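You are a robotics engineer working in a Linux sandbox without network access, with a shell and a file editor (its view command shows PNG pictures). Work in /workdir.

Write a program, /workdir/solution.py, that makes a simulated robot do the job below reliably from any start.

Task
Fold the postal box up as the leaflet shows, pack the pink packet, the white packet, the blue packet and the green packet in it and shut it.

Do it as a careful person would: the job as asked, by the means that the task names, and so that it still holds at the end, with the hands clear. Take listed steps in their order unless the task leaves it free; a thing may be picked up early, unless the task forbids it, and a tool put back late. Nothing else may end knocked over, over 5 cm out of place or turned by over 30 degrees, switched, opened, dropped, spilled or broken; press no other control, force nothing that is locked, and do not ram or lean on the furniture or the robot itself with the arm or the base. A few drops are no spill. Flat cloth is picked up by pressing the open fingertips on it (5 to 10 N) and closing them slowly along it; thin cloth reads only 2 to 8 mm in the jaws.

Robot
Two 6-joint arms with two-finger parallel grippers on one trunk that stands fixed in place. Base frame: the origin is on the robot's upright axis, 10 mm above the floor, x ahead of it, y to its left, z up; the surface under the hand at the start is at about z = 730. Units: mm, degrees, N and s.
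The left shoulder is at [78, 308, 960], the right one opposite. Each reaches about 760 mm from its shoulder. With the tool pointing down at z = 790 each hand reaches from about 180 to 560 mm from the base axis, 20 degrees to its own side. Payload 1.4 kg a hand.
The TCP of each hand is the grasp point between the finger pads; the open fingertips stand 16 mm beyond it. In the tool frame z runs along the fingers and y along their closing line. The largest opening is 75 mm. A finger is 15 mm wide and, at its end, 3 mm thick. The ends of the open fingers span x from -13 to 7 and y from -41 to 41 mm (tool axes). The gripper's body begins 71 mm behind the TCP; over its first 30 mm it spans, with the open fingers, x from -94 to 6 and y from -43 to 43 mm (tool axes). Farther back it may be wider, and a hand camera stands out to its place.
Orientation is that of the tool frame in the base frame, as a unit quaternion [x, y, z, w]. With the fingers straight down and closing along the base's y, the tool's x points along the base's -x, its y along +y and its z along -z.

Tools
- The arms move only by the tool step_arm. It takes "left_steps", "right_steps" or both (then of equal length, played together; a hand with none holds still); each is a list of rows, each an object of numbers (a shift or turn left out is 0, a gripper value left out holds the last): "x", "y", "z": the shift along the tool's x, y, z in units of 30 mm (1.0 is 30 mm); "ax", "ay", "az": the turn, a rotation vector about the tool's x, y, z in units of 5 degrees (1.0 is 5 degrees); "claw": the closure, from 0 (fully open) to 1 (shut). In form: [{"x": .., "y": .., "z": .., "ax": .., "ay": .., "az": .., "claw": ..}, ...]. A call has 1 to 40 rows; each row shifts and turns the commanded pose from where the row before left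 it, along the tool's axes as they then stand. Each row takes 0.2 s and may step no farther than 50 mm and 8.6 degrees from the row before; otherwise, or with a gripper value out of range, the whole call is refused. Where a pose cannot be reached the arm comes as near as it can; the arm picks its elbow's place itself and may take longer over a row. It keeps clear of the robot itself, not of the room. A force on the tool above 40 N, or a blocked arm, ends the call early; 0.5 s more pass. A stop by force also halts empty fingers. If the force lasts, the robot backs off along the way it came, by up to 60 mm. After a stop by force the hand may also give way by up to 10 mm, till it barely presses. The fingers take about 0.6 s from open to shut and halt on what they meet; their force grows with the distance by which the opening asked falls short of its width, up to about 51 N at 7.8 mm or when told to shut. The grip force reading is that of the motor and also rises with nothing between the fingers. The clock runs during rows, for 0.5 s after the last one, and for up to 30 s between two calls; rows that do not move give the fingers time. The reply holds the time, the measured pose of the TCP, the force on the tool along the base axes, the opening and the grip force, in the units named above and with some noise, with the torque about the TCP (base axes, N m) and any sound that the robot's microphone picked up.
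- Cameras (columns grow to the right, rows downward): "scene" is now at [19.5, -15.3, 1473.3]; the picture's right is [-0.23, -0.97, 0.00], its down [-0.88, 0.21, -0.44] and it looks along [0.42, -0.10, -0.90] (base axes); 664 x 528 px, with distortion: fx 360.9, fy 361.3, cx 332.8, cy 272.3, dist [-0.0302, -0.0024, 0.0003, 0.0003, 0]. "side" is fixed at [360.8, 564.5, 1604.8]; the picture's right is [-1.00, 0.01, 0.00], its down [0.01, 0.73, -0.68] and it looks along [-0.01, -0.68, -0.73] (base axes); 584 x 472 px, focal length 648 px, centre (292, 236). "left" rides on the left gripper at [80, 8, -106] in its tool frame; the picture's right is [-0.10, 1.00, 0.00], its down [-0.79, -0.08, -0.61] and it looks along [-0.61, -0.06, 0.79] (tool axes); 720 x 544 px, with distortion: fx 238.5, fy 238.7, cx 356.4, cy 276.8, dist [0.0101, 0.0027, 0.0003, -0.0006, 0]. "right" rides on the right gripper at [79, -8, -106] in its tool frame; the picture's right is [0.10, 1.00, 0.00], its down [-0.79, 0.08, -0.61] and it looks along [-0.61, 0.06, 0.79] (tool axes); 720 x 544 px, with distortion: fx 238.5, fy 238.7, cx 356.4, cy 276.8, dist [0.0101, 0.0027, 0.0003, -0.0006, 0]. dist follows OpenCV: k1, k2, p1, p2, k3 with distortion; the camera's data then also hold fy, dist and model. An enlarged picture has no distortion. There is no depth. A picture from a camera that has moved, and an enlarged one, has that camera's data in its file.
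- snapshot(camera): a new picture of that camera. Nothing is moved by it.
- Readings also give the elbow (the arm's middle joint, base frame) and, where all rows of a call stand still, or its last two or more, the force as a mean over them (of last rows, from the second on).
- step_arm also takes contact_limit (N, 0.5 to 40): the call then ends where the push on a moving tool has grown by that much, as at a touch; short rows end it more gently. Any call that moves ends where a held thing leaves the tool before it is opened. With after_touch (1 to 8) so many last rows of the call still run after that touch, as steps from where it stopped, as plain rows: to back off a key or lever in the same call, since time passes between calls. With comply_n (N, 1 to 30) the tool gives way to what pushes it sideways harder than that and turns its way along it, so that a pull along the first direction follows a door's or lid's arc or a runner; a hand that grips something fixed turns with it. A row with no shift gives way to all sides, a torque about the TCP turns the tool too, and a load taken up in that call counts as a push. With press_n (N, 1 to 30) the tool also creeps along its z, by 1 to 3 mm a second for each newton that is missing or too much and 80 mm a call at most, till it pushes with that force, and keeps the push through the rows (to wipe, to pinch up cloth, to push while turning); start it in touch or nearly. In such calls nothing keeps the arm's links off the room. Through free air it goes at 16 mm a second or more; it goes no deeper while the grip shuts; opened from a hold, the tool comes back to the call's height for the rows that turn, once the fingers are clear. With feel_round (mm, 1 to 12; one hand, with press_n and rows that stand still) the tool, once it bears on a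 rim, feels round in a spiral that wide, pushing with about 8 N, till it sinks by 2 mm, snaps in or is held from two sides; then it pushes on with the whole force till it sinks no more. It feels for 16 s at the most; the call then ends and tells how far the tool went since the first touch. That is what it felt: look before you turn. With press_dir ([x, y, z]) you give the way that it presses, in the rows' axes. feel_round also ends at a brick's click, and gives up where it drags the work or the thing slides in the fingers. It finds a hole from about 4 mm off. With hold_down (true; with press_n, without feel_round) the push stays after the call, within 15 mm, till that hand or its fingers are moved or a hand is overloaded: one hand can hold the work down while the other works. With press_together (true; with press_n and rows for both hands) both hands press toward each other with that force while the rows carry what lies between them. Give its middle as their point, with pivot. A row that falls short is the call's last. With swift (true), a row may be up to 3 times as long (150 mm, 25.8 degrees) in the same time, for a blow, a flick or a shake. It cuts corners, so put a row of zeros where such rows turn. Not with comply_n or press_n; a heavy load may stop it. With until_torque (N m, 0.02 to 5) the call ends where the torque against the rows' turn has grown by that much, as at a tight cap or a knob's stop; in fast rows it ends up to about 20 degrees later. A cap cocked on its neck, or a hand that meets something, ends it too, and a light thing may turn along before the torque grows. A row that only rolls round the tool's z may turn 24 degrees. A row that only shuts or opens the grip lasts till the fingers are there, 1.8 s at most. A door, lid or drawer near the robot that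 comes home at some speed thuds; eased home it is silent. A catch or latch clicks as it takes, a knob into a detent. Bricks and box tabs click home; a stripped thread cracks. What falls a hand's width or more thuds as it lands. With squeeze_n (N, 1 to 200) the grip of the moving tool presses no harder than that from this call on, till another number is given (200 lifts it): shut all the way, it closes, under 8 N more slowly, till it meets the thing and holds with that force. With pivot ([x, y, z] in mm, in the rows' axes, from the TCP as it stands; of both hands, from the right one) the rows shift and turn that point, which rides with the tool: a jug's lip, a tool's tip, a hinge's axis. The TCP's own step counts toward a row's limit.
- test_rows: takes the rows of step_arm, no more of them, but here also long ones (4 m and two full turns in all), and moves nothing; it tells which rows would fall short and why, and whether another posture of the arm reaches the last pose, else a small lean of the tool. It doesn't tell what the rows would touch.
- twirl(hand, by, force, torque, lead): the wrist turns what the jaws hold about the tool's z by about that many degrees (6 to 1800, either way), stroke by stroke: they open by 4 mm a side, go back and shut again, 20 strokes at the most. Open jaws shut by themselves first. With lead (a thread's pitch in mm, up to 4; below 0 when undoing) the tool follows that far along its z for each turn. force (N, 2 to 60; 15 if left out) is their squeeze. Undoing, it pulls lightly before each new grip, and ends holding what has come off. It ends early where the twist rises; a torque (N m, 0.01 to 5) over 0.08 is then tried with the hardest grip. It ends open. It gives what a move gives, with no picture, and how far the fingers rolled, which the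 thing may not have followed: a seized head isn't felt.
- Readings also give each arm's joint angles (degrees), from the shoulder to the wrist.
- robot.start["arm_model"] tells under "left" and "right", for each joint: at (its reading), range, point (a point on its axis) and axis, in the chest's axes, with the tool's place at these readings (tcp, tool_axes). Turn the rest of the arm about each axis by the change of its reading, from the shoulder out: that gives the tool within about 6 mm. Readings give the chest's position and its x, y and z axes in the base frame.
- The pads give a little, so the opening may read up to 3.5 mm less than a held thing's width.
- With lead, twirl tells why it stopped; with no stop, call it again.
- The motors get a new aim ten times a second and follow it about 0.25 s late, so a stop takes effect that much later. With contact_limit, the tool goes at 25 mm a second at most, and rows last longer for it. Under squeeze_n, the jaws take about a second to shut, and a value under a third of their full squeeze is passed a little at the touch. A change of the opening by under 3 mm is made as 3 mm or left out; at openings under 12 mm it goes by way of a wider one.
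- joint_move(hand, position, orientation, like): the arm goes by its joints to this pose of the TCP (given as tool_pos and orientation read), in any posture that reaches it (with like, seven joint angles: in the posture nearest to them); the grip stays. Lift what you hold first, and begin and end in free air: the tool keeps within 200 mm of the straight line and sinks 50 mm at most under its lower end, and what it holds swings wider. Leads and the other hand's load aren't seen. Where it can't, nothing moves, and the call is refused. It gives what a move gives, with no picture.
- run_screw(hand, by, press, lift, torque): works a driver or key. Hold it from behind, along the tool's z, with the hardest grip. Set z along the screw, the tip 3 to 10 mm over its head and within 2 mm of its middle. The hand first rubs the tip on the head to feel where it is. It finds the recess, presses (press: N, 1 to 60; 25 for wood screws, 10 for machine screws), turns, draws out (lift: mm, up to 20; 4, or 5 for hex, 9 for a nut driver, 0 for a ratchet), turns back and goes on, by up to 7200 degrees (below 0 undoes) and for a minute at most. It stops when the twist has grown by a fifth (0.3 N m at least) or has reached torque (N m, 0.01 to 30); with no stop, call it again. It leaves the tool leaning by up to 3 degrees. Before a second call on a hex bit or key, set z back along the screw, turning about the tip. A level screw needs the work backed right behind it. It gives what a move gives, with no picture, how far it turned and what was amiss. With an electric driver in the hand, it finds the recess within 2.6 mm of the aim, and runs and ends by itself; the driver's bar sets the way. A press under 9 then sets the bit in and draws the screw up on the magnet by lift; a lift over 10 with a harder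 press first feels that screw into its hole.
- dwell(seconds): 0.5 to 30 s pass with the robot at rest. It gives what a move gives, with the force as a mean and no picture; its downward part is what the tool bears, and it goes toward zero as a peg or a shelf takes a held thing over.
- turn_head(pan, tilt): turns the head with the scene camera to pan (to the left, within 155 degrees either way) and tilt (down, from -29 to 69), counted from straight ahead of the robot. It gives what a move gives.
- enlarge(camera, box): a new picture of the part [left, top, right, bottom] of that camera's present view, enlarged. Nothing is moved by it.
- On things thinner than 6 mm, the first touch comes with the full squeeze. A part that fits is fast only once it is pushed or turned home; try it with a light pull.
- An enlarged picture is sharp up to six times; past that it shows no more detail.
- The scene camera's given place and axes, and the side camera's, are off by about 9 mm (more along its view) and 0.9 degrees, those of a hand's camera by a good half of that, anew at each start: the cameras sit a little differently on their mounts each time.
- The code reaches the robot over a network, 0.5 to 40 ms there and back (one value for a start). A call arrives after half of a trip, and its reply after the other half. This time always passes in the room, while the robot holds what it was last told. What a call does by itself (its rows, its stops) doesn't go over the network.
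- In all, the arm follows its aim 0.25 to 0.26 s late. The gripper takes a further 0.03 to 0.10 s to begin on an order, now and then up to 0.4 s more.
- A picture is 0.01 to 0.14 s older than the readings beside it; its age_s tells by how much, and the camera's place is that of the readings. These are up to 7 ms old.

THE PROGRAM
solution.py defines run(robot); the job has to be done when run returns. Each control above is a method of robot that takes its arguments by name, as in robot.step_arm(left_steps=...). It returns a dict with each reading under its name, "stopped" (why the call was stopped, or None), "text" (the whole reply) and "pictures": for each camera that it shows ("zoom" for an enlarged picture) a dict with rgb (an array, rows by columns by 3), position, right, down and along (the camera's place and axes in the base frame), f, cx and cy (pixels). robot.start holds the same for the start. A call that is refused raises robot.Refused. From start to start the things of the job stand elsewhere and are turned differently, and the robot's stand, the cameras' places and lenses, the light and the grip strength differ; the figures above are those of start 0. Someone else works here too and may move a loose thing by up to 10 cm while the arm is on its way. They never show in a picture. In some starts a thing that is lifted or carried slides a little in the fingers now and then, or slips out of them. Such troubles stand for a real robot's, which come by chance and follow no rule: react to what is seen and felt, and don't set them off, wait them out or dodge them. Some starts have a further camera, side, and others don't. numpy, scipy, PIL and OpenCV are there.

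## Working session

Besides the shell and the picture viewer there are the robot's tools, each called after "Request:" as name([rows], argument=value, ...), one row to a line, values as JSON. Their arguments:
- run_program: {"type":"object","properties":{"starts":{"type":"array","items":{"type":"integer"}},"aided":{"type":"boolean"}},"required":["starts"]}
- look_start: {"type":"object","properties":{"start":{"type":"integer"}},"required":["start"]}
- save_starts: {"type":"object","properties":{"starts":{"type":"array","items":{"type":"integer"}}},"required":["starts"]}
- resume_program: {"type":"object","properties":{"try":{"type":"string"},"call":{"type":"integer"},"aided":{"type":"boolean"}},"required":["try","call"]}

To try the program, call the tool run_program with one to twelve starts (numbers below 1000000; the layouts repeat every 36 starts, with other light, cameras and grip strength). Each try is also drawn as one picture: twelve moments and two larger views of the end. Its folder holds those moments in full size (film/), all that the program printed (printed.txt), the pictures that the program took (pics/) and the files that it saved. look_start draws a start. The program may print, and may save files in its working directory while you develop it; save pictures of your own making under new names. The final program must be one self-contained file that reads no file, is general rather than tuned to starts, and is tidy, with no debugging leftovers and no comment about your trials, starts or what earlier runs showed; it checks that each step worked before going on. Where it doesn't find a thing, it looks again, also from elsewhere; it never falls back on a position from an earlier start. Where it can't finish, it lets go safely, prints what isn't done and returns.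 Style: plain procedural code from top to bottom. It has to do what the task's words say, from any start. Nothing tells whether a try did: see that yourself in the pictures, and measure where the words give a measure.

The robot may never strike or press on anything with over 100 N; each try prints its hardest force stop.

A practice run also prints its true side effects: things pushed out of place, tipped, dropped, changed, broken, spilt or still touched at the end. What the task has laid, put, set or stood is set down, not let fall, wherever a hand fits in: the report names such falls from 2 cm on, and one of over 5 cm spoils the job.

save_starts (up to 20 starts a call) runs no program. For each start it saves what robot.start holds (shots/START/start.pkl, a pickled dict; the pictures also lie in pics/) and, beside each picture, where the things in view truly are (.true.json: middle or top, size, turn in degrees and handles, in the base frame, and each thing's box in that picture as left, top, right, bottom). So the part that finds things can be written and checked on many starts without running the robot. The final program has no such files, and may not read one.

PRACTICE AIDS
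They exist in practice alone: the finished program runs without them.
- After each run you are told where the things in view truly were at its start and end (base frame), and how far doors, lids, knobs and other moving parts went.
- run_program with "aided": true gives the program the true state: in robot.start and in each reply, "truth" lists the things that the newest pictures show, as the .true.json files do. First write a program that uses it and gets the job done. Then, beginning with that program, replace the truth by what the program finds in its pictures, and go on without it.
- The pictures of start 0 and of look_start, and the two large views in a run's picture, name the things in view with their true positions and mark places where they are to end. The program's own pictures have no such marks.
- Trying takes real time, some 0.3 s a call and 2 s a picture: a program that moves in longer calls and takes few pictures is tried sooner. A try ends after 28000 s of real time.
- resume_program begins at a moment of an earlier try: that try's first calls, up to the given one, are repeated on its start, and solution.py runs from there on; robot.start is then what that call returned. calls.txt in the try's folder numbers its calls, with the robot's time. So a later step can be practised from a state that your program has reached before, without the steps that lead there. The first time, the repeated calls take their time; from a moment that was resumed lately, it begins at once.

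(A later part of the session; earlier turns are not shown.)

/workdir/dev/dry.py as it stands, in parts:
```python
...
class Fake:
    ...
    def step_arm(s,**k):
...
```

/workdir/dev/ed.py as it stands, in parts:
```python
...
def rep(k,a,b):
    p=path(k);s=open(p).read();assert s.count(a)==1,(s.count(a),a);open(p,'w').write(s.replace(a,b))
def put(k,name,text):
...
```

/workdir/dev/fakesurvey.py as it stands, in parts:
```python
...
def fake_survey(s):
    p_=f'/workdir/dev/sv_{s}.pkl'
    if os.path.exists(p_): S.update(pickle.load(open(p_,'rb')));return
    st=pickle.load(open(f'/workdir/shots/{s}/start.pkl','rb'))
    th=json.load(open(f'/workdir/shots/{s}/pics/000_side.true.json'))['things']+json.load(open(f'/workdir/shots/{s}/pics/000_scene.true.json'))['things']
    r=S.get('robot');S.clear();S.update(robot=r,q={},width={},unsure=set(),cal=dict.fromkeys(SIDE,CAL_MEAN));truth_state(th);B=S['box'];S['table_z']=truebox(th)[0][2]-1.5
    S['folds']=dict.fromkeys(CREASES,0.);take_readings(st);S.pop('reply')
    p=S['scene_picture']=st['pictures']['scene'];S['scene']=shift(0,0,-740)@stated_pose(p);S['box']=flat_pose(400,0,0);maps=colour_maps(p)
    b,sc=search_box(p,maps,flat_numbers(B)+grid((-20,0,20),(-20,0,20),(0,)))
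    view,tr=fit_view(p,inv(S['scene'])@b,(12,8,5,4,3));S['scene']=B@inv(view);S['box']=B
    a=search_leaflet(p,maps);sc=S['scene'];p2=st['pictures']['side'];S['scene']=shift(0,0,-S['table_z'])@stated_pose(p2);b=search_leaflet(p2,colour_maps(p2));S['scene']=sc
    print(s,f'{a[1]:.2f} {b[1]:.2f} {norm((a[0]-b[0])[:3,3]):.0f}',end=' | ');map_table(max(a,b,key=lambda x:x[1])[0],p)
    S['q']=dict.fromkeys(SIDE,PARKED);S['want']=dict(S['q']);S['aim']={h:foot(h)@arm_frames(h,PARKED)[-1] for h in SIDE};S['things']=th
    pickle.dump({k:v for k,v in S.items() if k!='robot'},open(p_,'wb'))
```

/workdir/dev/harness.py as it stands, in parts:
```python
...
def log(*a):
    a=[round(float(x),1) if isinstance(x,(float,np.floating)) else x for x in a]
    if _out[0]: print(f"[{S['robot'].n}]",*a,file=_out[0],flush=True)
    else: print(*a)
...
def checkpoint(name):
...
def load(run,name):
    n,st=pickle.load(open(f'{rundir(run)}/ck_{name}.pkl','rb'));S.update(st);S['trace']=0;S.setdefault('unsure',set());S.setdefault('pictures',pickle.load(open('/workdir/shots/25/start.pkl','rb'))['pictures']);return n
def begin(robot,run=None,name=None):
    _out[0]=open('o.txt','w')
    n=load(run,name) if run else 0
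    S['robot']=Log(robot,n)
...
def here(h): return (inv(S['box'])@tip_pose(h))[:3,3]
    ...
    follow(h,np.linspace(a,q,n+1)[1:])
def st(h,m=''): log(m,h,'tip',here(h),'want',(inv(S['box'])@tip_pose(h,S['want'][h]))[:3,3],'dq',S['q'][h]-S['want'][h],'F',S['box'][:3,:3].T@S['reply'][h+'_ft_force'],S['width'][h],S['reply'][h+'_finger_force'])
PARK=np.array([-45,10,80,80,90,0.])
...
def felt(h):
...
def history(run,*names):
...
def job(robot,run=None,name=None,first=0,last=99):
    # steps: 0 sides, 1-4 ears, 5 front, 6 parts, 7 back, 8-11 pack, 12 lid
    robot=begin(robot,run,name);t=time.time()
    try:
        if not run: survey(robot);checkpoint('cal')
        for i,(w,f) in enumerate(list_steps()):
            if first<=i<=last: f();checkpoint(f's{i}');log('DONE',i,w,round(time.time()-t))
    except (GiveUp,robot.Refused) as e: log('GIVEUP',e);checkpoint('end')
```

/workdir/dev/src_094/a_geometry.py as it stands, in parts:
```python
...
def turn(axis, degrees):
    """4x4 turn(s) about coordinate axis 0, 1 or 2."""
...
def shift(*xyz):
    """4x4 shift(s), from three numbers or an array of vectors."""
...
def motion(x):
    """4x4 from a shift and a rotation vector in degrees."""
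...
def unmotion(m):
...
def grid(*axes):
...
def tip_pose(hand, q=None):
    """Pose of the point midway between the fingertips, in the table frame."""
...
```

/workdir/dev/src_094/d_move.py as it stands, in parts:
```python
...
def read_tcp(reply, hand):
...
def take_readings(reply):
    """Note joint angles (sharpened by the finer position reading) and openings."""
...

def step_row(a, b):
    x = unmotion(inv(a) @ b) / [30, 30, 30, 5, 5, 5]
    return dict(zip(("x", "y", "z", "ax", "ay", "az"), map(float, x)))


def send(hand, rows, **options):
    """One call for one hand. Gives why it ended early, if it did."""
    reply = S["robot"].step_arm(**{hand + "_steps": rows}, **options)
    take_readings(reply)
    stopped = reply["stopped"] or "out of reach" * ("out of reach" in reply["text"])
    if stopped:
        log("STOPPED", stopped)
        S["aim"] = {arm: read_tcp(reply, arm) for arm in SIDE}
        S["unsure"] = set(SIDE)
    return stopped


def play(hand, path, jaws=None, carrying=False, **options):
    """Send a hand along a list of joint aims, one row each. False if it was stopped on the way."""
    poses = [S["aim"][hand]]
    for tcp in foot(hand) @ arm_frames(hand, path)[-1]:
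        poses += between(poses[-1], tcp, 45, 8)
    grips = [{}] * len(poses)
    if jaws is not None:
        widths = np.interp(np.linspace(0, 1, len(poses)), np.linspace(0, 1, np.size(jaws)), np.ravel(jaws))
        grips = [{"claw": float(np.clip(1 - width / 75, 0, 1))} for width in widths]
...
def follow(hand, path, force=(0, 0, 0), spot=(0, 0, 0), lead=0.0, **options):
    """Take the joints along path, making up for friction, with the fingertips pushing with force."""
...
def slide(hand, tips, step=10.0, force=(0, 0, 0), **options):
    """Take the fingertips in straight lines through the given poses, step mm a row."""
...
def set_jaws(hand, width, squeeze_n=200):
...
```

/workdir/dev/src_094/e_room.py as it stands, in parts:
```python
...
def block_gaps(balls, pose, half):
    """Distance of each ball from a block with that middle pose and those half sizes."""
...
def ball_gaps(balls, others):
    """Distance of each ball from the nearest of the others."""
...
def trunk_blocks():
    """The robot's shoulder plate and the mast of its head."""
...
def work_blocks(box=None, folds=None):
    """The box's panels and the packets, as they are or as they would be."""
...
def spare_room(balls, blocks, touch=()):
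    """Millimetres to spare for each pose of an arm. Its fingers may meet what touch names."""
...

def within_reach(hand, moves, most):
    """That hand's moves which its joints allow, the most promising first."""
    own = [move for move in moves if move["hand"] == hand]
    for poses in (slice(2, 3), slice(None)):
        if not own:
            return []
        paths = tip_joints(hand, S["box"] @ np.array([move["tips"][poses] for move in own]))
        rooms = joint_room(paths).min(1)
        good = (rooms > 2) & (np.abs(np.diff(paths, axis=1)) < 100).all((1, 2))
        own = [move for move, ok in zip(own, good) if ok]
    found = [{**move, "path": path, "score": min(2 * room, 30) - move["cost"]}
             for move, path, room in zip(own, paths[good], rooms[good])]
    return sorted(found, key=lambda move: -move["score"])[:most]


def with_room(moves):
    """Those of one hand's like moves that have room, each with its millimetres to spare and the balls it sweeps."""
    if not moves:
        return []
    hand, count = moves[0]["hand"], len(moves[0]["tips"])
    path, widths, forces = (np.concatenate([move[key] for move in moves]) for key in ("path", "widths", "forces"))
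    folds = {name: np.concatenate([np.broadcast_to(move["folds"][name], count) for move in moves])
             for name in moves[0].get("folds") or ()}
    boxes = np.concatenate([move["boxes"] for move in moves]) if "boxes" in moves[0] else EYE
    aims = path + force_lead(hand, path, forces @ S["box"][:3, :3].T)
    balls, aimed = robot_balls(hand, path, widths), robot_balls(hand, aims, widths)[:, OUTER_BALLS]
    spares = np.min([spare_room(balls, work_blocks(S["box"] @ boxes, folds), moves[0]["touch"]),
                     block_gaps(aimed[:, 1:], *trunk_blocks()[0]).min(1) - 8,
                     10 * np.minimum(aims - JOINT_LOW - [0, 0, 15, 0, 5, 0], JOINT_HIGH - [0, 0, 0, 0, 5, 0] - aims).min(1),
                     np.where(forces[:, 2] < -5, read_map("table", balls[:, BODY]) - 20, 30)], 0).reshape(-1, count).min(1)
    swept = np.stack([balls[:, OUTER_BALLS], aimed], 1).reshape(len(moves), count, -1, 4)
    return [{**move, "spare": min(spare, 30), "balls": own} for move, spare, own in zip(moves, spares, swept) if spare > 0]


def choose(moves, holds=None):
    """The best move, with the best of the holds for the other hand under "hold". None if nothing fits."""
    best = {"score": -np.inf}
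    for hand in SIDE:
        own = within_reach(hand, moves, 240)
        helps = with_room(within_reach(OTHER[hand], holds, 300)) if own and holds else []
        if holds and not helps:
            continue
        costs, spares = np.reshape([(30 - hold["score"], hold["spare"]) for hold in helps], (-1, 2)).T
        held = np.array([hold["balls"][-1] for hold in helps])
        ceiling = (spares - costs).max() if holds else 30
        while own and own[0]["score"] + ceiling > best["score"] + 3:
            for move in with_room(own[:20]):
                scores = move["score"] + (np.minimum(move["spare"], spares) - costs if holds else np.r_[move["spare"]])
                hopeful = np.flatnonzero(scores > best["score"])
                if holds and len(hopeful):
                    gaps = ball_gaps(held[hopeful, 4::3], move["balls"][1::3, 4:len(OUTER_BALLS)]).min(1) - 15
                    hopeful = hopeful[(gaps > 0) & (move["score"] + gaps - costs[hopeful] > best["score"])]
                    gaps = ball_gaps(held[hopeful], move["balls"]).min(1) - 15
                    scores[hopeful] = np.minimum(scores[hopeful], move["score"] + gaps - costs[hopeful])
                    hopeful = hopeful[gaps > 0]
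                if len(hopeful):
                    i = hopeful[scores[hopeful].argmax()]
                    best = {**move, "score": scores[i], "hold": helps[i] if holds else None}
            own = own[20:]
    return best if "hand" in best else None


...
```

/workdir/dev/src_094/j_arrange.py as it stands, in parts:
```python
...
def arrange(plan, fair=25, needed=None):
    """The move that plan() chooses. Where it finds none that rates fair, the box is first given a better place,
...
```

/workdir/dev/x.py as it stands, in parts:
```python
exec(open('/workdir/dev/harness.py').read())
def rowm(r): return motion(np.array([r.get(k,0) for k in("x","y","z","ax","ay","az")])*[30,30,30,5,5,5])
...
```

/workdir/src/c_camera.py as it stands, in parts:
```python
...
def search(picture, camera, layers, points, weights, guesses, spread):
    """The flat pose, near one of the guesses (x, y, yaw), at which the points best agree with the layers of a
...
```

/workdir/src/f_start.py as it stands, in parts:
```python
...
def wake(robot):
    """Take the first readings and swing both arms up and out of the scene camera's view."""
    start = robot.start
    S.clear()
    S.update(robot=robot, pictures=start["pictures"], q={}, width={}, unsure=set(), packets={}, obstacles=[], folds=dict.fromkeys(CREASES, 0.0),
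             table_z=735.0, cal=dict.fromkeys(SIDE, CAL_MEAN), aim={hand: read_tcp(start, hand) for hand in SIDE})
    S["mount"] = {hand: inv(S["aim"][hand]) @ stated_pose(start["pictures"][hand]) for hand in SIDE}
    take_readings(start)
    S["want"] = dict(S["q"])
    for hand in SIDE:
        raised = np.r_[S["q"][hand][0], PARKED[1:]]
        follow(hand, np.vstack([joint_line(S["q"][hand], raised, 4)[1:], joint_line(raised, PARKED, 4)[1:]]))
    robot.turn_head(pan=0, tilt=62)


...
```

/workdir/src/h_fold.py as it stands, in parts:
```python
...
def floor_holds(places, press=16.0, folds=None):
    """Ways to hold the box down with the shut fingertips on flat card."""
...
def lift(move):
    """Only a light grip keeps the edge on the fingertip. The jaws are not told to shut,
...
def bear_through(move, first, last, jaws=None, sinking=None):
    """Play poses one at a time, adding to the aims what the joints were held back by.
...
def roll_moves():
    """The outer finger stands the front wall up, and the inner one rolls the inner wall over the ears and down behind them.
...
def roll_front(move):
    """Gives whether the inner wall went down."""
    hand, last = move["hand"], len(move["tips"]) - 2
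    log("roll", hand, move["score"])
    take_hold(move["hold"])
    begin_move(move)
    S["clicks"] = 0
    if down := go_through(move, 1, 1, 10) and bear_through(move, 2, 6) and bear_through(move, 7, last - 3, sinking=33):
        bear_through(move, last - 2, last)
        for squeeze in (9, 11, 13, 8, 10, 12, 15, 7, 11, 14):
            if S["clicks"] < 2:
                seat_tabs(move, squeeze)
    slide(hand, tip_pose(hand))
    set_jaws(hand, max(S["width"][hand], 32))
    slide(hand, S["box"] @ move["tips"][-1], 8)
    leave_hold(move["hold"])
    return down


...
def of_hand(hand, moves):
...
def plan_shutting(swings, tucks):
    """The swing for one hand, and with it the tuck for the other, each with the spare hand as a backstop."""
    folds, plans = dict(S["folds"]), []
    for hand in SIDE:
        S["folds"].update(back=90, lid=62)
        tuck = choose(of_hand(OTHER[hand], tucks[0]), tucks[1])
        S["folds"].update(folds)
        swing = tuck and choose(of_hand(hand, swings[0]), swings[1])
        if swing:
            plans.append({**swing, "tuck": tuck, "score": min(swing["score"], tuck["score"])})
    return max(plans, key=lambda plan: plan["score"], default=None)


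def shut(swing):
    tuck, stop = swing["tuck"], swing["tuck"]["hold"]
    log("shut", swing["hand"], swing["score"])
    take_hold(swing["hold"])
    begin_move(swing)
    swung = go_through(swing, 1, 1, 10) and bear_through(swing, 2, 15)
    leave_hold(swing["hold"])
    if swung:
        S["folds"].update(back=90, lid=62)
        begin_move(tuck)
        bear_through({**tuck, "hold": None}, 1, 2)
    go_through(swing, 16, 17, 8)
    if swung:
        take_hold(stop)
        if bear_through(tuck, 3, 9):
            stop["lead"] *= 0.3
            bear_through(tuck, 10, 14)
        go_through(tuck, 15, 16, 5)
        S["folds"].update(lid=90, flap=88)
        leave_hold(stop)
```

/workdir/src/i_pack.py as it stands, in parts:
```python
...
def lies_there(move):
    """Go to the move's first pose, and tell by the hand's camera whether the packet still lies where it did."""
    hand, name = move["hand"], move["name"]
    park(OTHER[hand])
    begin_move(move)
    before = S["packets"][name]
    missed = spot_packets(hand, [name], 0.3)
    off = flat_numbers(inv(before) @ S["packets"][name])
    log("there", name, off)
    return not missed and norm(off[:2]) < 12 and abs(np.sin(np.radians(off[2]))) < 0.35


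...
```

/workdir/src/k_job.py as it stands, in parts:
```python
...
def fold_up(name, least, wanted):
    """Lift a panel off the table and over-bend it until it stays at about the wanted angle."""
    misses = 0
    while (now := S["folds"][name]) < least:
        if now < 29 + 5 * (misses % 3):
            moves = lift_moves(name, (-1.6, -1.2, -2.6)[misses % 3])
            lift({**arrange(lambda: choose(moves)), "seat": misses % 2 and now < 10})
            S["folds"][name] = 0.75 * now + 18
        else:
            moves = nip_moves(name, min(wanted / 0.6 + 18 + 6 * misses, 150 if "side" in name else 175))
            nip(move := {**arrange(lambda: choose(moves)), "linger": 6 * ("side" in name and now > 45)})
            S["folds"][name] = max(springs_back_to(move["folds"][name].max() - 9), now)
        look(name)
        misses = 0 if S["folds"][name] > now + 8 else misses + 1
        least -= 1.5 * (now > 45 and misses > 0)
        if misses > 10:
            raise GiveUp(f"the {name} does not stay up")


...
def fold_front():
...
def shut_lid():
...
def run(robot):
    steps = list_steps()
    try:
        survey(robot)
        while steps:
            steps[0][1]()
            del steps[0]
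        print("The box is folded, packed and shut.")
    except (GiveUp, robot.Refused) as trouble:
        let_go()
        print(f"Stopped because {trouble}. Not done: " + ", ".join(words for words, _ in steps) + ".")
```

```bash
cd /workdir/dev && cp -r ../src src_098 && cat ed.py && cat > e_.py <<'E'
from ed import *
rep('d','''def step_row(a, b):
    x = unmotion(inv(a) @ b) / [30, 30, 30, 5, 5, 5]
    return dict(zip(("x", "y", "z", "ax", "ay", "az"), map(float, x)))
''','''ROW_UNITS = {"x": 30, "y": 30, "z": 30, "ax": 5, "ay": 5, "az": 5}


def step_row(a, b):
    return {key: float(value / size) for value, (key, size) in zip(unmotion(inv(a) @ b), ROW_UNITS.items())}
''')
put('d','send','''def send(hand, rows, **options):
    """One call for one hand. Gives why it ended early, if it did."""
    reply = S["robot"].step_arm(**{hand + "_steps": rows}, **options)
    take_readings(reply)
    short = re.search(r"out of reach.*?row (\\d+).*?short by ([\\d.]+) mm and ([\\d.]+)", reply["text"])
    stopped = reply["stopped"] or short and short[0]
    if reply["stopped"]:
        S["aim"] = {arm: read_tcp(reply, arm) for arm in SIDE}
        S["unsure"] = set(SIDE)
    elif short:
        steps = np.array([[row.get(key, 0.0) * size for key, size in ROW_UNITS.items()] for row in rows[:int(short[1])]])
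        steps[-1] *= max(1 - norm((float(short[2]), 3 * float(short[3]))) / (norm(steps[-1] * (1, 1, 1, 3, 3, 3)) + 1e-6), 0)
        for step in steps:
            S["aim"][hand] = S["aim"][hand] @ motion(step)
        S["unsure"].add(hand)
    if stopped: log("STOPPED", stopped)
    if stopped and "left the tool" not in stopped:
        S["shunned"].append((hand, S["q"][hand]))
    return stopped
''')
rep('f','unsure=set(), packets={}','unsure=set(), shunned=[], packets={}')
rep('e','''def within_reach(hand, moves, most):''','''def misgiving(hand, path):
    """A cost for coming near postures in which something has gone wrong during this step."""
    return sum(9 * np.exp(-cdist(path, [q], "sqeuclidean").min() / 500) for arm, q in S["shunned"] if arm == hand)


def within_reach(hand, moves, most):''')
rep('e','''min(2 * room, 30) - move["cost"]}''','''min(2 * room, 30) - move["cost"] - misgiving(hand, path)}''')
rep('e','''    spares = np.min([spare_room(balls, work_blocks(S["box"] @ boxes, folds), moves[0]["touch"]),
                     block_gaps(aimed[:, 1:], *trunk_blocks()[0]).min(1) - 8,''','''    plate = block_gaps(aimed[:, 1:], *trunk_blocks()[0]).min(1)
    spares = np.min([spare_room(balls, work_blocks(S["box"] @ boxes, folds), moves[0]["touch"]), plate - 12,''')
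rep('e','''    return [{**move, "spare": min(spare, 30), "balls": own} for move, spare, own in zip(moves, spares, swept) if spare > 0]''',
'''    return [{**move, "spare": min(spare, 30), "balls": own, "score": move["score"] - max(42 - gaps.min(), 0)}
            for move, spare, own, gaps in zip(moves, spares, swept, plate.reshape(-1, count)) if spare > 0]''')
rep('e','''def choose(moves, holds=None):
    """The best move, with the best of the holds for the other hand under "hold". None if nothing fits."""''','''def choose(moves, holds=None, beside=None):
    """The best move, with the best of the holds for the other hand under "hold". None if nothing fits.
    It has to end clear of the balls beside."""''')
rep('e','''            for move in with_room(own[:20]):
''','''            for move in with_room(own[:20]):
                if beside is not None:
                    move["spare"] = min(move["spare"], ball_gaps(move["balls"][-3:], beside).min() - 18)
''')
rep('e','''hopeful = np.flatnonzero(scores > best["score"])''','''hopeful = np.flatnonzero((scores > best["score"]) & (move["spare"] > 0))''')
rep('h','''choose(of_hand(hand, swings[0]), swings[1])''','''choose(of_hand(hand, swings[0]), swings[1], tuck["balls"][:3])''')
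rep('i','norm(off[:2]) < 12','norm(off[:2]) < 16')
rep('k','''            steps[0][1]()
''','''            S["shunned"] = []
            steps[0][1]()
''')
rep('k','''            lift({**arrange(lambda: choose(moves)), "seat": misses % 2 and now < 10})''','''            lift(move := {**arrange(lambda: choose(moves)), "seat": misses % 2 and now < 10})''')
rep('k','''        if misses > 10:''','''        if misses > 1:
            S["shunned"].append((move["hand"], move["path"][2]))
        if misses > 10:''')
E
python3 e_.py; sed -i "s/if first<=i<=last: f();/if first<=i<=last: S['shunned']=[];f();/; s/S.setdefault('unsure',set());/S.setdefault('unsure',set());S['shunned']=[];/" harness.py; grep -n "unsure" fakesurvey.py; sed -i "s/unsure=set()/unsure=set(),shunned=[]/" fakesurvey.py; cd ..; grep -nE "^\[(55[0-9]|58[0-9]|59[0-2])\]" runs/098_start41/o.txt | cut -c1-150; ls runs/098_start41 | grep ck_5; sed -n '586,592p' runs/098_start41/calls.txt | cut -c1-150;  sed -n '1209p' runs/098_start48/calls.txt | cut -c1-150
```

```text
# tiny edit helper: from ed import *; rep('h', old, new)
import glob
def path(k): return glob.glob(f'/workdir/src/{k}_*.py')[0] if len(k)==1 else k
def rep(k,a,b):
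    p=path(k);s=open(p).read();assert s.count(a)==1,(s.count(a),a);open(p,'w').write(s.replace(a,b))
def put(k,name,text):
    "replace top-level def name (or append)"
    import re
    p=path(k);s=open(p).read();m=re.search(r'^def '+name+r'\(.*?(?=^\S|\Z)',s,re.S|re.M) if name else None
    text=text.strip('\n')
    if m: s=s[:m.start()]+(text+'\n\n\n' if text else '')+s[m.end():]
    else: assert not name,name;s=s.rstrip('\n')+'\n\n\n'+text
    open(p,'w').write(s.rstrip('\n')+'\n')
7:    r=S.get('robot');S.clear();S.update(robot=r,q={},width={},unsure=set(),cal=dict.fromkeys(SIDE,CAL_MEAN));truth_state(th);B=S['box'];S['table_z']=truebox(th)[0][2]-1.5
89:[550] look [423.  26.  78.] err [ 0.1 -0.4  0.1] 0.95 1.00 front 36/37 top 48/54 inner 23/13
90:[559] look [422.  27.  79.] err [-0.   0.2 -0.3] 0.95 1.00 top 48/54 inner 23/13 RS 80/82
91:[559] roll left 49.1
92:[582] STOPPED stopped in row 3 (left hand): the held thing left the tool; the commanded pose is now the measured one
93:[583] STOPPED stopped in row 1 (left hand): the held thing left the tool; the commanded pose is now the measured one
94:[586] STOPPED stopped in row 3 (left hand): the held thing left the tool; the commanded pose is now the measured one
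95:[592] pinch 9 8.8 23.8 [90.0, 69.9, 110.1]
ck_524.pkl
ck_550.pkl
ck_559.pkl
586 1171.6 s step_arm
587 1172.3 s step_arm
588 1173.5 s step_arm
589 1174.6 s step_arm
590 1175.5 s step_arm
591 1176.8 s step_arm
592 1177.9 s step_arm
1209 2292.9 s snapshot
```

```bash
cd /workdir && cat > solution.py <<'E'
exec(open('/workdir/dev/harness.py').read())
def rep(m,h):
    log(m,S['width'][h],S['reply'][h+'_finger_force'],'z',here(h)[2],'F',felt(h).round(),[S['robot'].folds.get(k) for k in ('front','top','inner')],S['clicks'])
def seat_tabs(move, squeeze):
    hand, low = move["hand"], S["box"] @ move["tips"][-2]
    for w in (7.5,6.5,5.5):
        set_jaws(hand, 13)
        slide(hand, shift(0, 0, 14) @ low, 4)
        set_jaws(hand, w);rep(f'claw {w}',hand)
    set_jaws(hand, 13)
    set_jaws(hand, 0, 22);rep('sq22',hand)
    q=S['q'][hand]
    follow(hand,[q]*5,np.outer(np.linspace(.2,1,5),(0,0,-22)));rep('press',hand)
    for sq in (18,15,12,9):
        set_jaws(hand,0,sq);rep(f'sq{sq}',hand)
    slide(hand,tip_pose(hand))
    S['clicks']=2
def run(robot):
    if robot.start['time_s']>2000:
        robot=begin(robot,(98,48),'s11');S['trace']=1;S['tries']=1
        try: shut_lid()
        except GiveUp as e: log('GIVEUP',e)
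        checkpoint('end')
    else:
        robot=begin(robot,(98,41),'559')
        holds = floor_holds(grid((-55, -25), (-40, 0, 40)), 18)
        roll_front(choose(roll_moves(),holds))
E
```

```text
(no output)
```

Request:
resume_program(try="098_start41", call=559, aided=true)

```text
start 41: the program ran to its end; ended at 1198 s after 51 calls; force stops 1, the hardest at 40 N; side effects: none; picture: runs/099_start41/film.png
truly, at the start (base frame, mm): postal box middle [381.0, -161.0, 745.0], turned 140.0 degrees; packet middle [570.0, 20.0, 756.0], turned -130.0 degrees; postal box inside top [380.0, -163.0, 746.0], turned 140.0 degrees; packet middle [583.0, 258.0, 753.0], turned -56.0 degrees; packet middle [585.0, 146.0, 754.0], turned -4.0 degrees; packet middle [702.0, -26.0, 757.0], turned -122.0 degrees; postal box back wall middle [307.0, -250.0, 745.0], turned to -0.0 degrees (shut 90.0, open 0.0); postal box right side middle [281.0, -77.0, 745.0], turned to 0.0 degrees (shut 90.0, open 0.0); postal box left side middle [481.0, -246.0, 745.0], turned to 0.0 degrees (shut 90.0, open 0.0); postal box right back ear middle [207.0, -165.0, 745.0], turned to 0.0 degrees (shut 90.0, open 0.0); postal box left back ear middle [407.0, -334.0, 745.0], turned to 0.0 degrees (shut 90.0, open 0.0); postal box lid middle [235.0, -334.0, 745.0], turned to 0.0 degrees (shut 90.0, open 0.0); postal box front wall middle [456.0, -73.0, 745.0], turned to -0.0 degrees (shut 90.0, open 0.0); postal box wall top middle [473.0, -52.0, 745.0], turned to -0.0 degrees (shut 90.0, open 0.0); postal box right lid wing middle [141.0, -259.0, 745.0], turned to 0.0 degrees (shut 90.0, open 0.0); postal box left lid wing middle [326.0, -415.0, 745.0], turned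 to 0.0 degrees (shut 90.0, open 0.0)
truly, at the end (base frame, mm): postal box middle [425.0, 24.0, 745.0], turned 169.0 degrees; packet middle [307.0, -648.0, 756.0], turned 125.0 degrees; postal box inside top [425.0, 23.0, 746.0], turned 169.0 degrees; packet middle [583.0, 258.0, 753.0], turned -56.0 degrees; packet middle [648.0, 177.0, 754.0], turned -12.0 degrees; packet middle [702.0, -26.0, 757.0], turned -122.0 degrees; postal box inner wall middle [444.0, 121.0, 795.0], turned to 61.8 degrees (shut 90.0, open 0.0); postal box wall top middle [448.0, 144.0, 785.0], turned to 51.0 degrees (shut 90.0, open 0.0); postal box back wall middle [403.0, -89.0, 745.0], turned to -0.0 degrees (shut 90.0, open 0.0); postal box right back ear middle [327.0, -51.0, 772.0], turned to 80.6 degrees (shut 90.0, open 0.0); postal box front wall middle [446.0, 129.0, 764.0], turned to 50.4 degrees (shut 90.0, open 0.0); postal box left back ear middle [489.0, -84.0, 772.0], turned to 76.4 degrees (shut 90.0, open 0.0); postal box right front ear middle [364.0, 130.0, 772.0], turned to 82.3 degrees (shut 90.0, open 0.0); postal box right side middle [318.0, 45.0, 769.0], turned to 83.9 degrees (shut 90.0, open 0.0); postal box left front ear middle [521.0, 100.0, 772.0], turned to 82.3 degrees (shut 90.0, open 0.0); postal box left side middle [532.0, 4.0, 769.0], turned to 83.9 degrees (shut 90.0, open 0.0)
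truly, parts that move: postal box back wall turns from 90 (shut) to 0 (open) degrees: -0 at the start, -0.2 to 0.5 on the way, -0 at the end; postal box right side turns from 90 (shut) to 0 (open) degrees: 0 at the start, 0 to 136.8 on the way, 83.9 at the end; postal box left side turns from 90 (shut) to 0 (open) degrees: 0 at the start, 0 to 137.1 on the way, 83.9 at the end; postal box right back ear turns from 90 (shut) to 0 (open) degrees: 0 at the start, -4.7 to 150.7 on the way, 80.6 at the end; postal box left back ear turns from 90 (shut) to 0 (open) degrees: 0 at the start, -5.4 to 144.3 on the way, 76.4 at the end; postal box lid turns from 90 (shut) to 0 (open) degrees: 0 at the start, 0 to 0.2 on the way, -0 at the end; postal box front wall turns from 90 (shut) to 0 (open) degrees: -0 at the start, -2.2 to 94.2 on the way, 50.4 at the end; postal box wall top turns from 90 (shut) to 0 (open) degrees: -0 at the start, -0 to 102.3 on the way, 51 at the end
```

Request:
resume_program(try="098_start48", call=1209, aided=true)

```text
start 48: the program ran to its end; ended at 2386 s after 63 calls; force stops 0; side effects: none; picture: runs/100_start48/film.png
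truly, at the start (base frame, mm): postal box middle [384.0, -5.0, 734.0], turned 130.0 degrees; packet middle [499.0, 366.0, 746.0], turned 20.0 degrees; postal box inside top [383.0, -7.0, 736.0], turned 130.0 degrees; packet middle [560.0, 291.0, 742.0], turned 94.0 degrees; packet middle [660.0, 144.0, 743.0], turned -8.0 degrees; packet middle [648.0, 254.0, 747.0], turned 132.0 degrees; postal box back wall middle [295.0, -80.0, 734.0], turned to -0.0 degrees (shut 90.0, open 0.0); postal box right back ear middle [212.0, 21.0, 734.0], turned to 0.0 degrees (shut 90.0, open 0.0); postal box right side middle [301.0, 95.0, 734.0], turned to 0.0 degrees (shut 90.0, open 0.0); postal box lid middle [211.0, -150.0, 734.0], turned to 0.0 degrees (shut 90.0, open 0.0); postal box right lid wing middle [131.0, -60.0, 734.0], turned to 0.0 degrees (shut 90.0, open 0.0); postal box left back ear middle [379.0, -179.0, 734.0], turned to 0.0 degrees (shut 90.0, open 0.0); postal box left side middle [468.0, -106.0, 734.0], turned to 0.0 degrees (shut 90.0, open 0.0); postal box left lid wing middle [286.0, -245.0, 734.0], turned to 0.0 degrees (shut 90.0, open 0.0); postal box front wall middle [473.0, 69.0, 734.0], turned to -0.0 degrees (shut 90.0, open 0.0); postal box right front ear middle [391.0, 170.0, 734.0], turned to -0.0 degrees (shut 90.0, open 0.0)
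truly, at the end (base frame, mm): postal box middle [434.0, 74.0, 734.0], turned 163.0 degrees; packet middle [397.0, 113.0, 749.0], turned -18.0 degrees; postal box inside top [434.0, 73.0, 736.0], turned 163.0 degrees; packet middle [480.0, 87.0, 745.0], turned -18.0 degrees; packet middle [383.0, 43.0, 746.0], turned -16.0 degrees; packet middle [471.0, 13.0, 750.0], turned 155.0 degrees; plywood divider middle [98.0, -687.0, 791.0], turned -126.0 degrees; plywood divider middle [76.0, -718.0, 791.0], turned -126.0 degrees; plywood divider middle [54.0, -749.0, 791.0], turned -126.0 degrees; postal box right front ear middle [386.0, 182.0, 759.0], turned to 89.6 degrees (shut 90.0, open 0.0); postal box leaflet middle [585.0, -334.0, 865.0], turned -141.0 degrees
truly, parts that move: postal box back wall turns from 90 (shut) to 0 (open) degrees: -0 at the start, -0.7 to 90.5 on the way, 89.7 at the end; postal box right back ear turns from 90 (shut) to 0 (open) degrees: 0 at the start, -6.5 to 150.4 on the way, 89.6 at the end; postal box right side turns from 90 (shut) to 0 (open) degrees: 0 at the start, 0 to 137.6 on the way, 89.1 at the end; postal box lid turns from 90 (shut) to 0 (open) degrees: 0 at the start, -1.5 to 90.2 on the way, 90.2 at the end; postal box right lid wing turns from 90 (shut) to 0 (open) degrees: 0 at the start, 0 to 172 on the way, 92.1 at the end; postal box left back ear turns from 90 (shut) to 0 (open) degrees: 0 at the start, -0.7 to 149.8 on the way, 89.6 at the end; postal box left side turns from 90 (shut) to 0 (open) degrees: 0 at the start, 0 to 134.5 on the way, 89.1 at the end; postal box left lid wing turns from 90 (shut) to 0 (open) degrees: 0 at the start, 0 to 172 on the way, 92.5 at the end
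```

```bash
cd /workdir; cut -c1-170 runs/099_start41/o.txt; cut -c1-120 runs/100_start48/o.txt | awk 'NR%2==1 || /look|shut|STOP/'; ls runs/100_start48/film | tail -3
```

```text
[559] roll left 49.1
[581] STOPPED stopped in row 3 (left hand): the held thing left the tool; the commanded pose is now the measured one
[584] STOPPED stopped in row 3 (left hand): the held thing left the tool; the commanded pose is now the measured one
[591] claw 7.5 9.1 26.4 z 22.7 F [ 1. -1.  5.] [89.9, 69.7, 110.1] 0
[594] claw 6.5 9.3 31.4 z 25.1 F [ 2. -0.  2.] [89.8, 69.6, 108.9] 0
[597] claw 5.5 8.9 31.5 z 25.6 F [ 2. -1.  3.] [89.9, 70.0, 110.1] 0
[599] sq22 9.3 27.3 z 25.6 F [ 2. -1.  3.] [89.8, 69.5, 108.8] 0
[600] press 8.9 24.6 z 21.4 F [  0.   0. -20.] [89.9, 70.2, 109.8] 0
[601] sq18 8.9 24.2 z 21.4 F [  0.   0. -20.] [89.9, 70.6, 109.5] 0
[602] sq15 8.9 24.9 z 21.3 F [  0.   0. -20.] [89.9, 71.0, 109.1] 0
[603] sq12 8.9 24.5 z 21.3 F [  0.   0. -20.] [89.9, 71.3, 108.8] 0
[604] sq9 8.9 24.6 z 21.3 F [  0.   0. -20.] [89.9, 71.6, 108.5] 0
[1209] shut right 39.2
[1220] 3 back 41/nan lid 12/1  | err 4 -4 7 | F 2 0 -1 w 0 38 | box -2 -0 -0 0
[1224] 5 back 61/nan lid 12/3  | err 1 0 -2 | F 2 -0 -1 w 0 38 | box -2 -0 1 0
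[1227] 7 back 80/nan lid 12/6  | err -1 -0 -2 | F 2 -0 -1 w 0 39 | box -2 -0 1 0
[1229] 9 back 90/90 lid 20/20  | err -2 0 -1 | F 4 -0 -2 w 0 38 | box -1 -0 1 0
[1232] 11 back 90/90 lid 34/34  | err 2 -2 4 | F 4 -0 -4 w 0 38 | box -1 -0 1 0
[1234] 13 back 90/90 lid 48/49  | err -0 -1 -1 | F 2 0 -4 w 0 38 | box -1 -0 1 0
[1236] 15 back 90/90 lid 62/64  | err -2 -0 -3 | F 2 0 -4 w 0 38 | box -1 -0 1 0
[1242] 1 back 90/90 lid 62/64 flap 50/52  | err 0 2 -4 | F -0 -1 2 w 75 0 | box -1 -0 1 0
[1244] 2 back 90/90 lid 68/69 flap 50/52  | err 0 0 -1 | F -0 -1 0 w 75 0 | box -1 -0 1 0
[1253] 4 back 90/88 lid 68/70 flap 77/84  | err -5 -1 -0 | F -4 -0 -2 w 75 2 | box 3 0 -0 0
[1256] 6 back 90/85 lid 69/74 flap 107/97  | err -2 -1 1 | F -5 0 -6 w 75 1 | box 3 0 -0 0
[1258] 8 back 90/86 lid 77/80 flap 108/100  | err -2 0 -0 | F -5 0 -5 w 75 1 | box 2 -0 -0 0
[1260] 9 back 90/86 lid 80/82 flap 107/100  | err -3 1 2 | F -4 0 -6 w 75 1 | box 2 1 -0 0
[1262] 11 back 90/90 lid 84/86 flap 50/93  | err 5 3 -3 | F 1 -0 -2 w 75 0 | box 18 2 1 0
[1264] 13 back 90/90 lid 88/90 flap 50/90  | err -1 -1 -2 | F 2 -1 -1 w 75 0 | box 20 2 1 0
[1266] 14 back 90/90 lid 89/90 flap 50/90  | err 1 -2 2 | F -0 0 -1 w 75 0 | box 20 2 1 0
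[1272] look [435.  66.  72.] err [0.7 0.3 0. ] 0.95 1.00 back 90/90 lid 89/90 flap 56/90 RW 108/92 LBE 85/90
[1272] CHECKPOINT end
09_1577s.png
10_2158s.png
11_2386s.png
```

```bash
cd /workdir && python3 -c "
from PIL import Image
import glob
f=sorted(glob.glob('runs/100_start48/pics/*zoom*.png'))[-1];Image.open(f).resize((440,350)).save('/tmp/v.png')"
```

```text
(no output)
```

View /tmp/v.png

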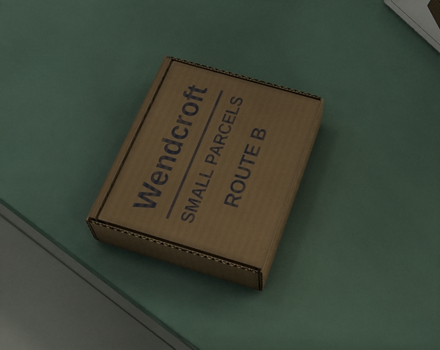

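```bash
cd /workdir && cat > solution.py <<'E'
exec(open('/workdir/dev/harness.py').read())
def rep(m,h):
    log(m,S['width'][h],S['reply'][h+'_finger_force'],'z',here(h)[2],'F',felt(h).round(),[S['robot'].folds.get(k) for k in ('front','top','inner')],S['clicks'])
def seat_tabs(move, squeeze):
    hand, low = move["hand"], S["box"] @ move["tips"][-2]
    for w in (11,10.5,10,9.5,9,8.5,9.5):
        set_jaws(hand, 15)
        slide(hand, shift(0, 0, 4) @ low, 4)
        set_jaws(hand, w);rep(f'claw {w}',hand)
    q=S['q'][hand]
    follow(hand,[q]*5,np.outer(np.linspace(.2,1,5),(0,0,-24)));rep('press',hand)
    for sq in range(5):
        take_readings(S['robot'].dwell(seconds=4));send(hand,[{}]);rep(f'dw',hand)
    slide(hand,tip_pose(hand))
    S['clicks']=2
def run(robot):
        robot=begin(robot,(98,41),'559')
        holds = floor_holds(grid((-55, -25), (-40, 0, 40)), 18)
        roll_front(choose(roll_moves(),holds))
E
```

```text
(no output)
```

Request:
resume_program(try="098_start41", call=559, aided=true)

```text
start 41: the program ran to its end; ended at 1232 s after 65 calls; force stops 1, the hardest at 40 N; side effects: none; picture: runs/101_start41/film.png
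truly, at the start (base frame, mm): postal box middle [381.0, -161.0, 745.0], turned 140.0 degrees; packet middle [570.0, 20.0, 756.0], turned -130.0 degrees; postal box inside top [380.0, -163.0, 746.0], turned 140.0 degrees; packet middle [583.0, 258.0, 753.0], turned -56.0 degrees; packet middle [585.0, 146.0, 754.0], turned -4.0 degrees; packet middle [702.0, -26.0, 757.0], turned -122.0 degrees; postal box back wall middle [307.0, -250.0, 745.0], turned to -0.0 degrees (shut 90.0, open 0.0); postal box right side middle [281.0, -77.0, 745.0], turned to 0.0 degrees (shut 90.0, open 0.0); postal box left side middle [481.0, -246.0, 745.0], turned to 0.0 degrees (shut 90.0, open 0.0); postal box right back ear middle [207.0, -165.0, 745.0], turned to 0.0 degrees (shut 90.0, open 0.0); postal box left back ear middle [407.0, -334.0, 745.0], turned to 0.0 degrees (shut 90.0, open 0.0); postal box lid middle [235.0, -334.0, 745.0], turned to 0.0 degrees (shut 90.0, open 0.0); postal box front wall middle [456.0, -73.0, 745.0], turned to -0.0 degrees (shut 90.0, open 0.0); postal box wall top middle [473.0, -52.0, 745.0], turned to -0.0 degrees (shut 90.0, open 0.0); postal box right lid wing middle [141.0, -259.0, 745.0], turned to 0.0 degrees (shut 90.0, open 0.0); postal box left lid wing middle [326.0, -415.0, 745.0], turned to 0.0 degrees (shut 90.0, open 0.0)
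truly, at the end (base frame, mm): postal box middle [426.0, 34.0, 745.0], turned 169.0 degrees; packet middle [307.0, -648.0, 756.0], turned 125.0 degrees; postal box inside top [426.0, 32.0, 746.0], turned 169.0 degrees; packet middle [583.0, 258.0, 753.0], turned -56.0 degrees; packet middle [648.0, 177.0, 754.0], turned -12.0 degrees; packet middle [702.0, -26.0, 757.0], turned -122.0 degrees; postal box wall top middle [443.0, 120.0, 794.0], turned to 73.6 degrees (shut 90.0, open 0.0); postal box inner wall middle [442.0, 117.0, 771.0], turned to 105.2 degrees (shut 90.0, open 0.0); postal box front wall middle [443.0, 124.0, 769.0], turned to 89.7 degrees (shut 90.0, open 0.0); postal box back wall middle [404.0, -80.0, 745.0], turned to 0.0 degrees (shut 90.0, open 0.0); postal box right back ear middle [329.0, -42.0, 770.0], turned to 80.1 degrees (shut 90.0, open 0.0); postal box left back ear middle [487.0, -75.0, 770.0], turned to 76.1 degrees (shut 90.0, open 0.0); postal box right front ear middle [366.0, 135.0, 770.0], turned to 89.6 degrees (shut 90.0, open 0.0); postal box left front ear middle [519.0, 106.0, 770.0], turned to 89.6 degrees (shut 90.0, open 0.0); postal box right side middle [321.0, 54.0, 769.0], turned to 88.5 degrees (shut 90.0, open 0.0); postal box left side middle [531.0, 13.0, 769.0], turned to 88.5 degrees (shut 90.0, open 0.0)
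truly, parts that move: postal box back wall turns from 90 (shut) to 0 (open) degrees: -0 at the start, -0 to 1.5 on the way, 0 at the end; postal box right side turns from 90 (shut) to 0 (open) degrees: 0 at the start, 0 to 89.6 on the way, 88.5 at the end; postal box left side turns from 90 (shut) to 0 (open) degrees: 0 at the start, 0 to 91.9 on the way, 88.5 at the end; postal box right back ear turns from 90 (shut) to 0 (open) degrees: 0 at the start, 0 to 80.7 on the way, 80.1 at the end; postal box left back ear turns from 90 (shut) to 0 (open) degrees: 0 at the start, 0 to 76.5 on the way, 76.1 at the end; postal box lid turns from 90 (shut) to 0 (open) degrees: 0 at the start, 0 to 0 on the way, -0 at the end; postal box front wall turns from 90 (shut) to 0 (open) degrees: -0 at the start, -0 to 90 on the way, 89.7 at the end; postal box wall top turns from 90 (shut) to 0 (open) degrees: -0 at the start, -0 to 94.1 on the way, 73.6 at the end
```

```bash
cd /workdir; cut -c1-130 runs/101_start41/o.txt
```

```text
[559] roll left 49.1
[586] STOPPED stopped in row 2 (left hand): the held thing left the tool; the commanded pose is now the measured one
[588] claw 11 10.4 6.2 z 14.3 F [-0. -0.  4.] [89.8, 69.5, 108.7] 0
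[591] claw 10.5 10.2 6.8 z 15.3 F [ 0. -0.  2.] [89.8, 69.5, 108.7] 0
[594] claw 10 13.5 2.0 z 17.0 F [ 0.  0. -1.] [89.4, 69.1, 104.3] 0
[597] claw 9.5 9.1 10.9 z 17.0 F [ 0. -0. -1.] [90.0, 69.9, 110.2] 0
[600] claw 9 8.4 51.1 z 17.2 F [-0.  0. -1.] [90.0, 69.6, 110.5] 0
[603] claw 8.5 8.7 26.1 z 17.1 F [ 1.  0. -2.] [90.0, 69.5, 110.5] 0
[606] claw 9.5 9.3 5.5 z 16.9 F [ 0. -0. -1.] [90.0, 69.6, 110.2] 0
[607] STOPPED stopped in row 1 (left hand): the held thing left the tool; the commanded pose is now the measured one
[608] STOPPED stopped in row 5 (left hand): the force on the tool passed its limit at 40 N (the readings are from after the stop);
[608] press 9.3 4.6 z 5.7 F [ 0.  0. -0.] [89.8, 73.8, 106.5] 0
[610] dw 9.3 4.9 z 5.7 F [ 0.  0. -0.] [89.8, 73.8, 106.5] 0
[612] dw 9.3 5.1 z 5.7 F [ 0.  0. -0.] [89.8, 73.8, 106.5] 0
[614] dw 9.2 5.2 z 5.7 F [ 0.  0. -0.] [89.8, 73.8, 106.4] 0
[616] dw 9.2 4.6 z 5.7 F [ 0.  0. -0.] [89.8, 73.8, 106.4] 0
[618] dw 9.2 5.1 z 5.7 F [ 0.  0. -0.] [89.8, 73.8, 106.4] 0
```

```bash
cd /workdir/dev && cat > e_.py <<'E'
from ed import *
put('h','seat_tabs','''def seat_tabs(move):
    """Pinch the doubled wall, which brings the tabs over their slots, and bear down on it while they creep in.
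    Where the tabs jam on the floor short of the slots, a tilt of the hand lifts them on."""
    hand, low = move["hand"], shift(0, 0, 5) @ move["tips"][-2]
    for _ in range(8):
        set_jaws(hand, S["width"][hand] + 5)
        slide(hand, S["box"] @ low, 4)
        set_jaws(hand, 0, squeeze_n=25)
        log("pinch", S["width"][hand], S["reply"][hand + "_finger_force"], here(hand)[2], [S["robot"].folds.get(k) for k in ("front", "top", "inner")])
        if S["width"][hand] < 10.3:
            break
        slide(hand, S["box"] @ shift(low[:3, 3]) @ turn(1, 12) @ shift(-low[:3, 3]) @ low, 3, (0, 0, 3))
    follow(hand, [S["q"][hand]] * 6, np.outer(np.linspace(0.15, 1, 6), (0, 0, -23)))
    for _ in range(6):
        if S["clicks"] < 2:
            send(hand, [{}] * 22)
    log("down", S["width"][hand], here(hand)[2], S["robot"].folds.get("top"))
''')
rep('h','''        for squeeze in (9, 11, 13, 8, 10, 12, 15, 7, 11, 14):
            if S["clicks"] < 2:
                seat_tabs(move, squeeze)
''','''        seat_tabs(move)
''')
rep('h','''            stop["lead"] *= 0.3
            bear_through(tuck, 10, 14)''','''            slide(stop["hand"], tip_pose(stop["hand"]))
            bear_through({**tuck, "hold": None}, 10, 14)''')
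E
python3 e_.py; cd ..; cat > solution.py <<'E'
exec(open('/workdir/dev/harness.py').read())
def run(robot):
        robot=begin(robot,(98,41),'559')
        fold_front()
        history((102,41),'top')
E
```

```text
(no output)
```

Request:
resume_program(try="098_start41", call=559, aided=true)

```text
start 41: the program ran to its end; ended at 1239 s after 54 calls; force stops 0; side effects: none; picture: runs/102_start41/film.png
truly, at the start (base frame, mm): postal box middle [381.0, -161.0, 745.0], turned 140.0 degrees; packet middle [570.0, 20.0, 756.0], turned -130.0 degrees; postal box inside top [380.0, -163.0, 746.0], turned 140.0 degrees; packet middle [583.0, 258.0, 753.0], turned -56.0 degrees; packet middle [585.0, 146.0, 754.0], turned -4.0 degrees; packet middle [702.0, -26.0, 757.0], turned -122.0 degrees; postal box back wall middle [307.0, -250.0, 745.0], turned to -0.0 degrees (shut 90.0, open 0.0); postal box right side middle [281.0, -77.0, 745.0], turned to 0.0 degrees (shut 90.0, open 0.0); postal box left side middle [481.0, -246.0, 745.0], turned to 0.0 degrees (shut 90.0, open 0.0); postal box right back ear middle [207.0, -165.0, 745.0], turned to 0.0 degrees (shut 90.0, open 0.0); postal box left back ear middle [407.0, -334.0, 745.0], turned to 0.0 degrees (shut 90.0, open 0.0); postal box lid middle [235.0, -334.0, 745.0], turned to 0.0 degrees (shut 90.0, open 0.0); postal box front wall middle [456.0, -73.0, 745.0], turned to -0.0 degrees (shut 90.0, open 0.0); postal box wall top middle [473.0, -52.0, 745.0], turned to -0.0 degrees (shut 90.0, open 0.0); postal box right lid wing middle [141.0, -259.0, 745.0], turned to 0.0 degrees (shut 90.0, open 0.0); postal box left lid wing middle [326.0, -415.0, 745.0], turned to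 0.0 degrees (shut 90.0, open 0.0)
truly, at the end (base frame, mm): postal box middle [420.0, 29.0, 745.0], turned 169.0 degrees; packet middle [307.0, -648.0, 756.0], turned 125.0 degrees; postal box inside top [420.0, 28.0, 746.0], turned 169.0 degrees; packet middle [583.0, 258.0, 753.0], turned -56.0 degrees; packet middle [648.0, 177.0, 754.0], turned -12.0 degrees; packet middle [702.0, -26.0, 757.0], turned -122.0 degrees; postal box wall top middle [437.0, 116.0, 793.0], turned to 82.4 degrees (shut 90.0, open 0.0); postal box inner wall middle [436.0, 113.0, 770.0], turned to 96.6 degrees (shut 90.0, open 0.0); postal box front wall middle [438.0, 120.0, 769.0], turned to 89.4 degrees (shut 90.0, open 0.0); postal box left front ear middle [513.0, 101.0, 770.0], turned to 89.6 degrees (shut 90.0, open 0.0); postal box right front ear middle [361.0, 131.0, 770.0], turned to 89.6 degrees (shut 90.0, open 0.0); postal box left side middle [525.0, 9.0, 769.0], turned to 88.8 degrees (shut 90.0, open 0.0); postal box right side middle [315.0, 50.0, 769.0], turned to 88.8 degrees (shut 90.0, open 0.0); postal box right back ear middle [323.0, -46.0, 769.0], turned to 80.6 degrees (shut 90.0, open 0.0); postal box left back ear middle [481.0, -79.0, 769.0], turned to 76.4 degrees (shut 90.0, open 0.0); postal box back wall middle [397.0, -84.0, 745.0], turned to -0.0 degrees (shut 90.0, open 0.0)
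truly, parts that move: postal box back wall turns from 90 (shut) to 0 (open) degrees: -0 at the start, -0.7 to 0.2 on the way, -0 at the end; postal box right side turns from 90 (shut) to 0 (open) degrees: 0 at the start, 0 to 90.2 on the way, 88.8 at the end; postal box left side turns from 90 (shut) to 0 (open) degrees: 0 at the start, 0 to 92 on the way, 88.8 at the end; postal box right back ear turns from 90 (shut) to 0 (open) degrees: 0 at the start, 0 to 80.7 on the way, 80.6 at the end; postal box left back ear turns from 90 (shut) to 0 (open) degrees: 0 at the start, 0 to 76.5 on the way, 76.4 at the end; postal box lid turns from 90 (shut) to 0 (open) degrees: 0 at the start, 0 to 0 on the way, -0 at the end; postal box front wall turns from 90 (shut) to 0 (open) degrees: -0 at the start, -0 to 89.9 on the way, 89.4 at the end; postal box wall top turns from 90 (shut) to 0 (open) degrees: -0 at the start, -0 to 90.9 on the way, 82.4 at the end
565 step l 54 | 567 step l 56 | 568 step l 64 | 570 step l 56 | 573 step l 60 | 574 step l 61 | 575 step l 68 | 576 step l 87 | 577 step l 84 | 578 step l 79 | 579 step l 90 | 580 step l 91 | 582 step l 79 | 583 step l 72 | 587 step l 74 | 588 step l 75 | 589 step l 76 | 591 step l 77 | 592 step l 78 | 610 step l 79 | 611 step l 82 |
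```

```bash
cd /workdir; cut -c1-130 runs/102_start41/o.txt; tail -c 400 runs/102_start41/printed.txt
```

```text
[559] roll left 49.1
[579] STOPPED stopped in row 3 (left hand): the held thing left the tool; the commanded pose is now the measured one
[583] STOPPED stopped in row 3 (left hand): the held thing left the tool; the commanded pose is now the measured one
[589] pinch 8.8 27.9 15.9 [89.7, 76.3, 104.1]
[596] down 8.8 10.8 78.3
[606] look [419.  20.  79.] err [ 0.2  0.6 -0.1] 0.94 1.00 front 89/90 inner 102/100
[611] TEXT heard: click, click
[611] rail 15 [87.4  1.2 50.9] 82.3
565 step l 54 | 567 step l 56 | 568 step l 64 | 570 step l 56 | 573 step l 60 | 574 step l 61 | 575 step l 68 | 576 step l 87 | 577 step l 84 | 578 step l 79 | 579 step l 90 | 580 step l 91 | 582 step l 79 | 583 step l 72 | 587 step l 74 | 588 step l 75 | 589 step l 76 | 591 step l 77 | 592 step l 78 | 610 step l 79 | 611 step l 82 | 
```

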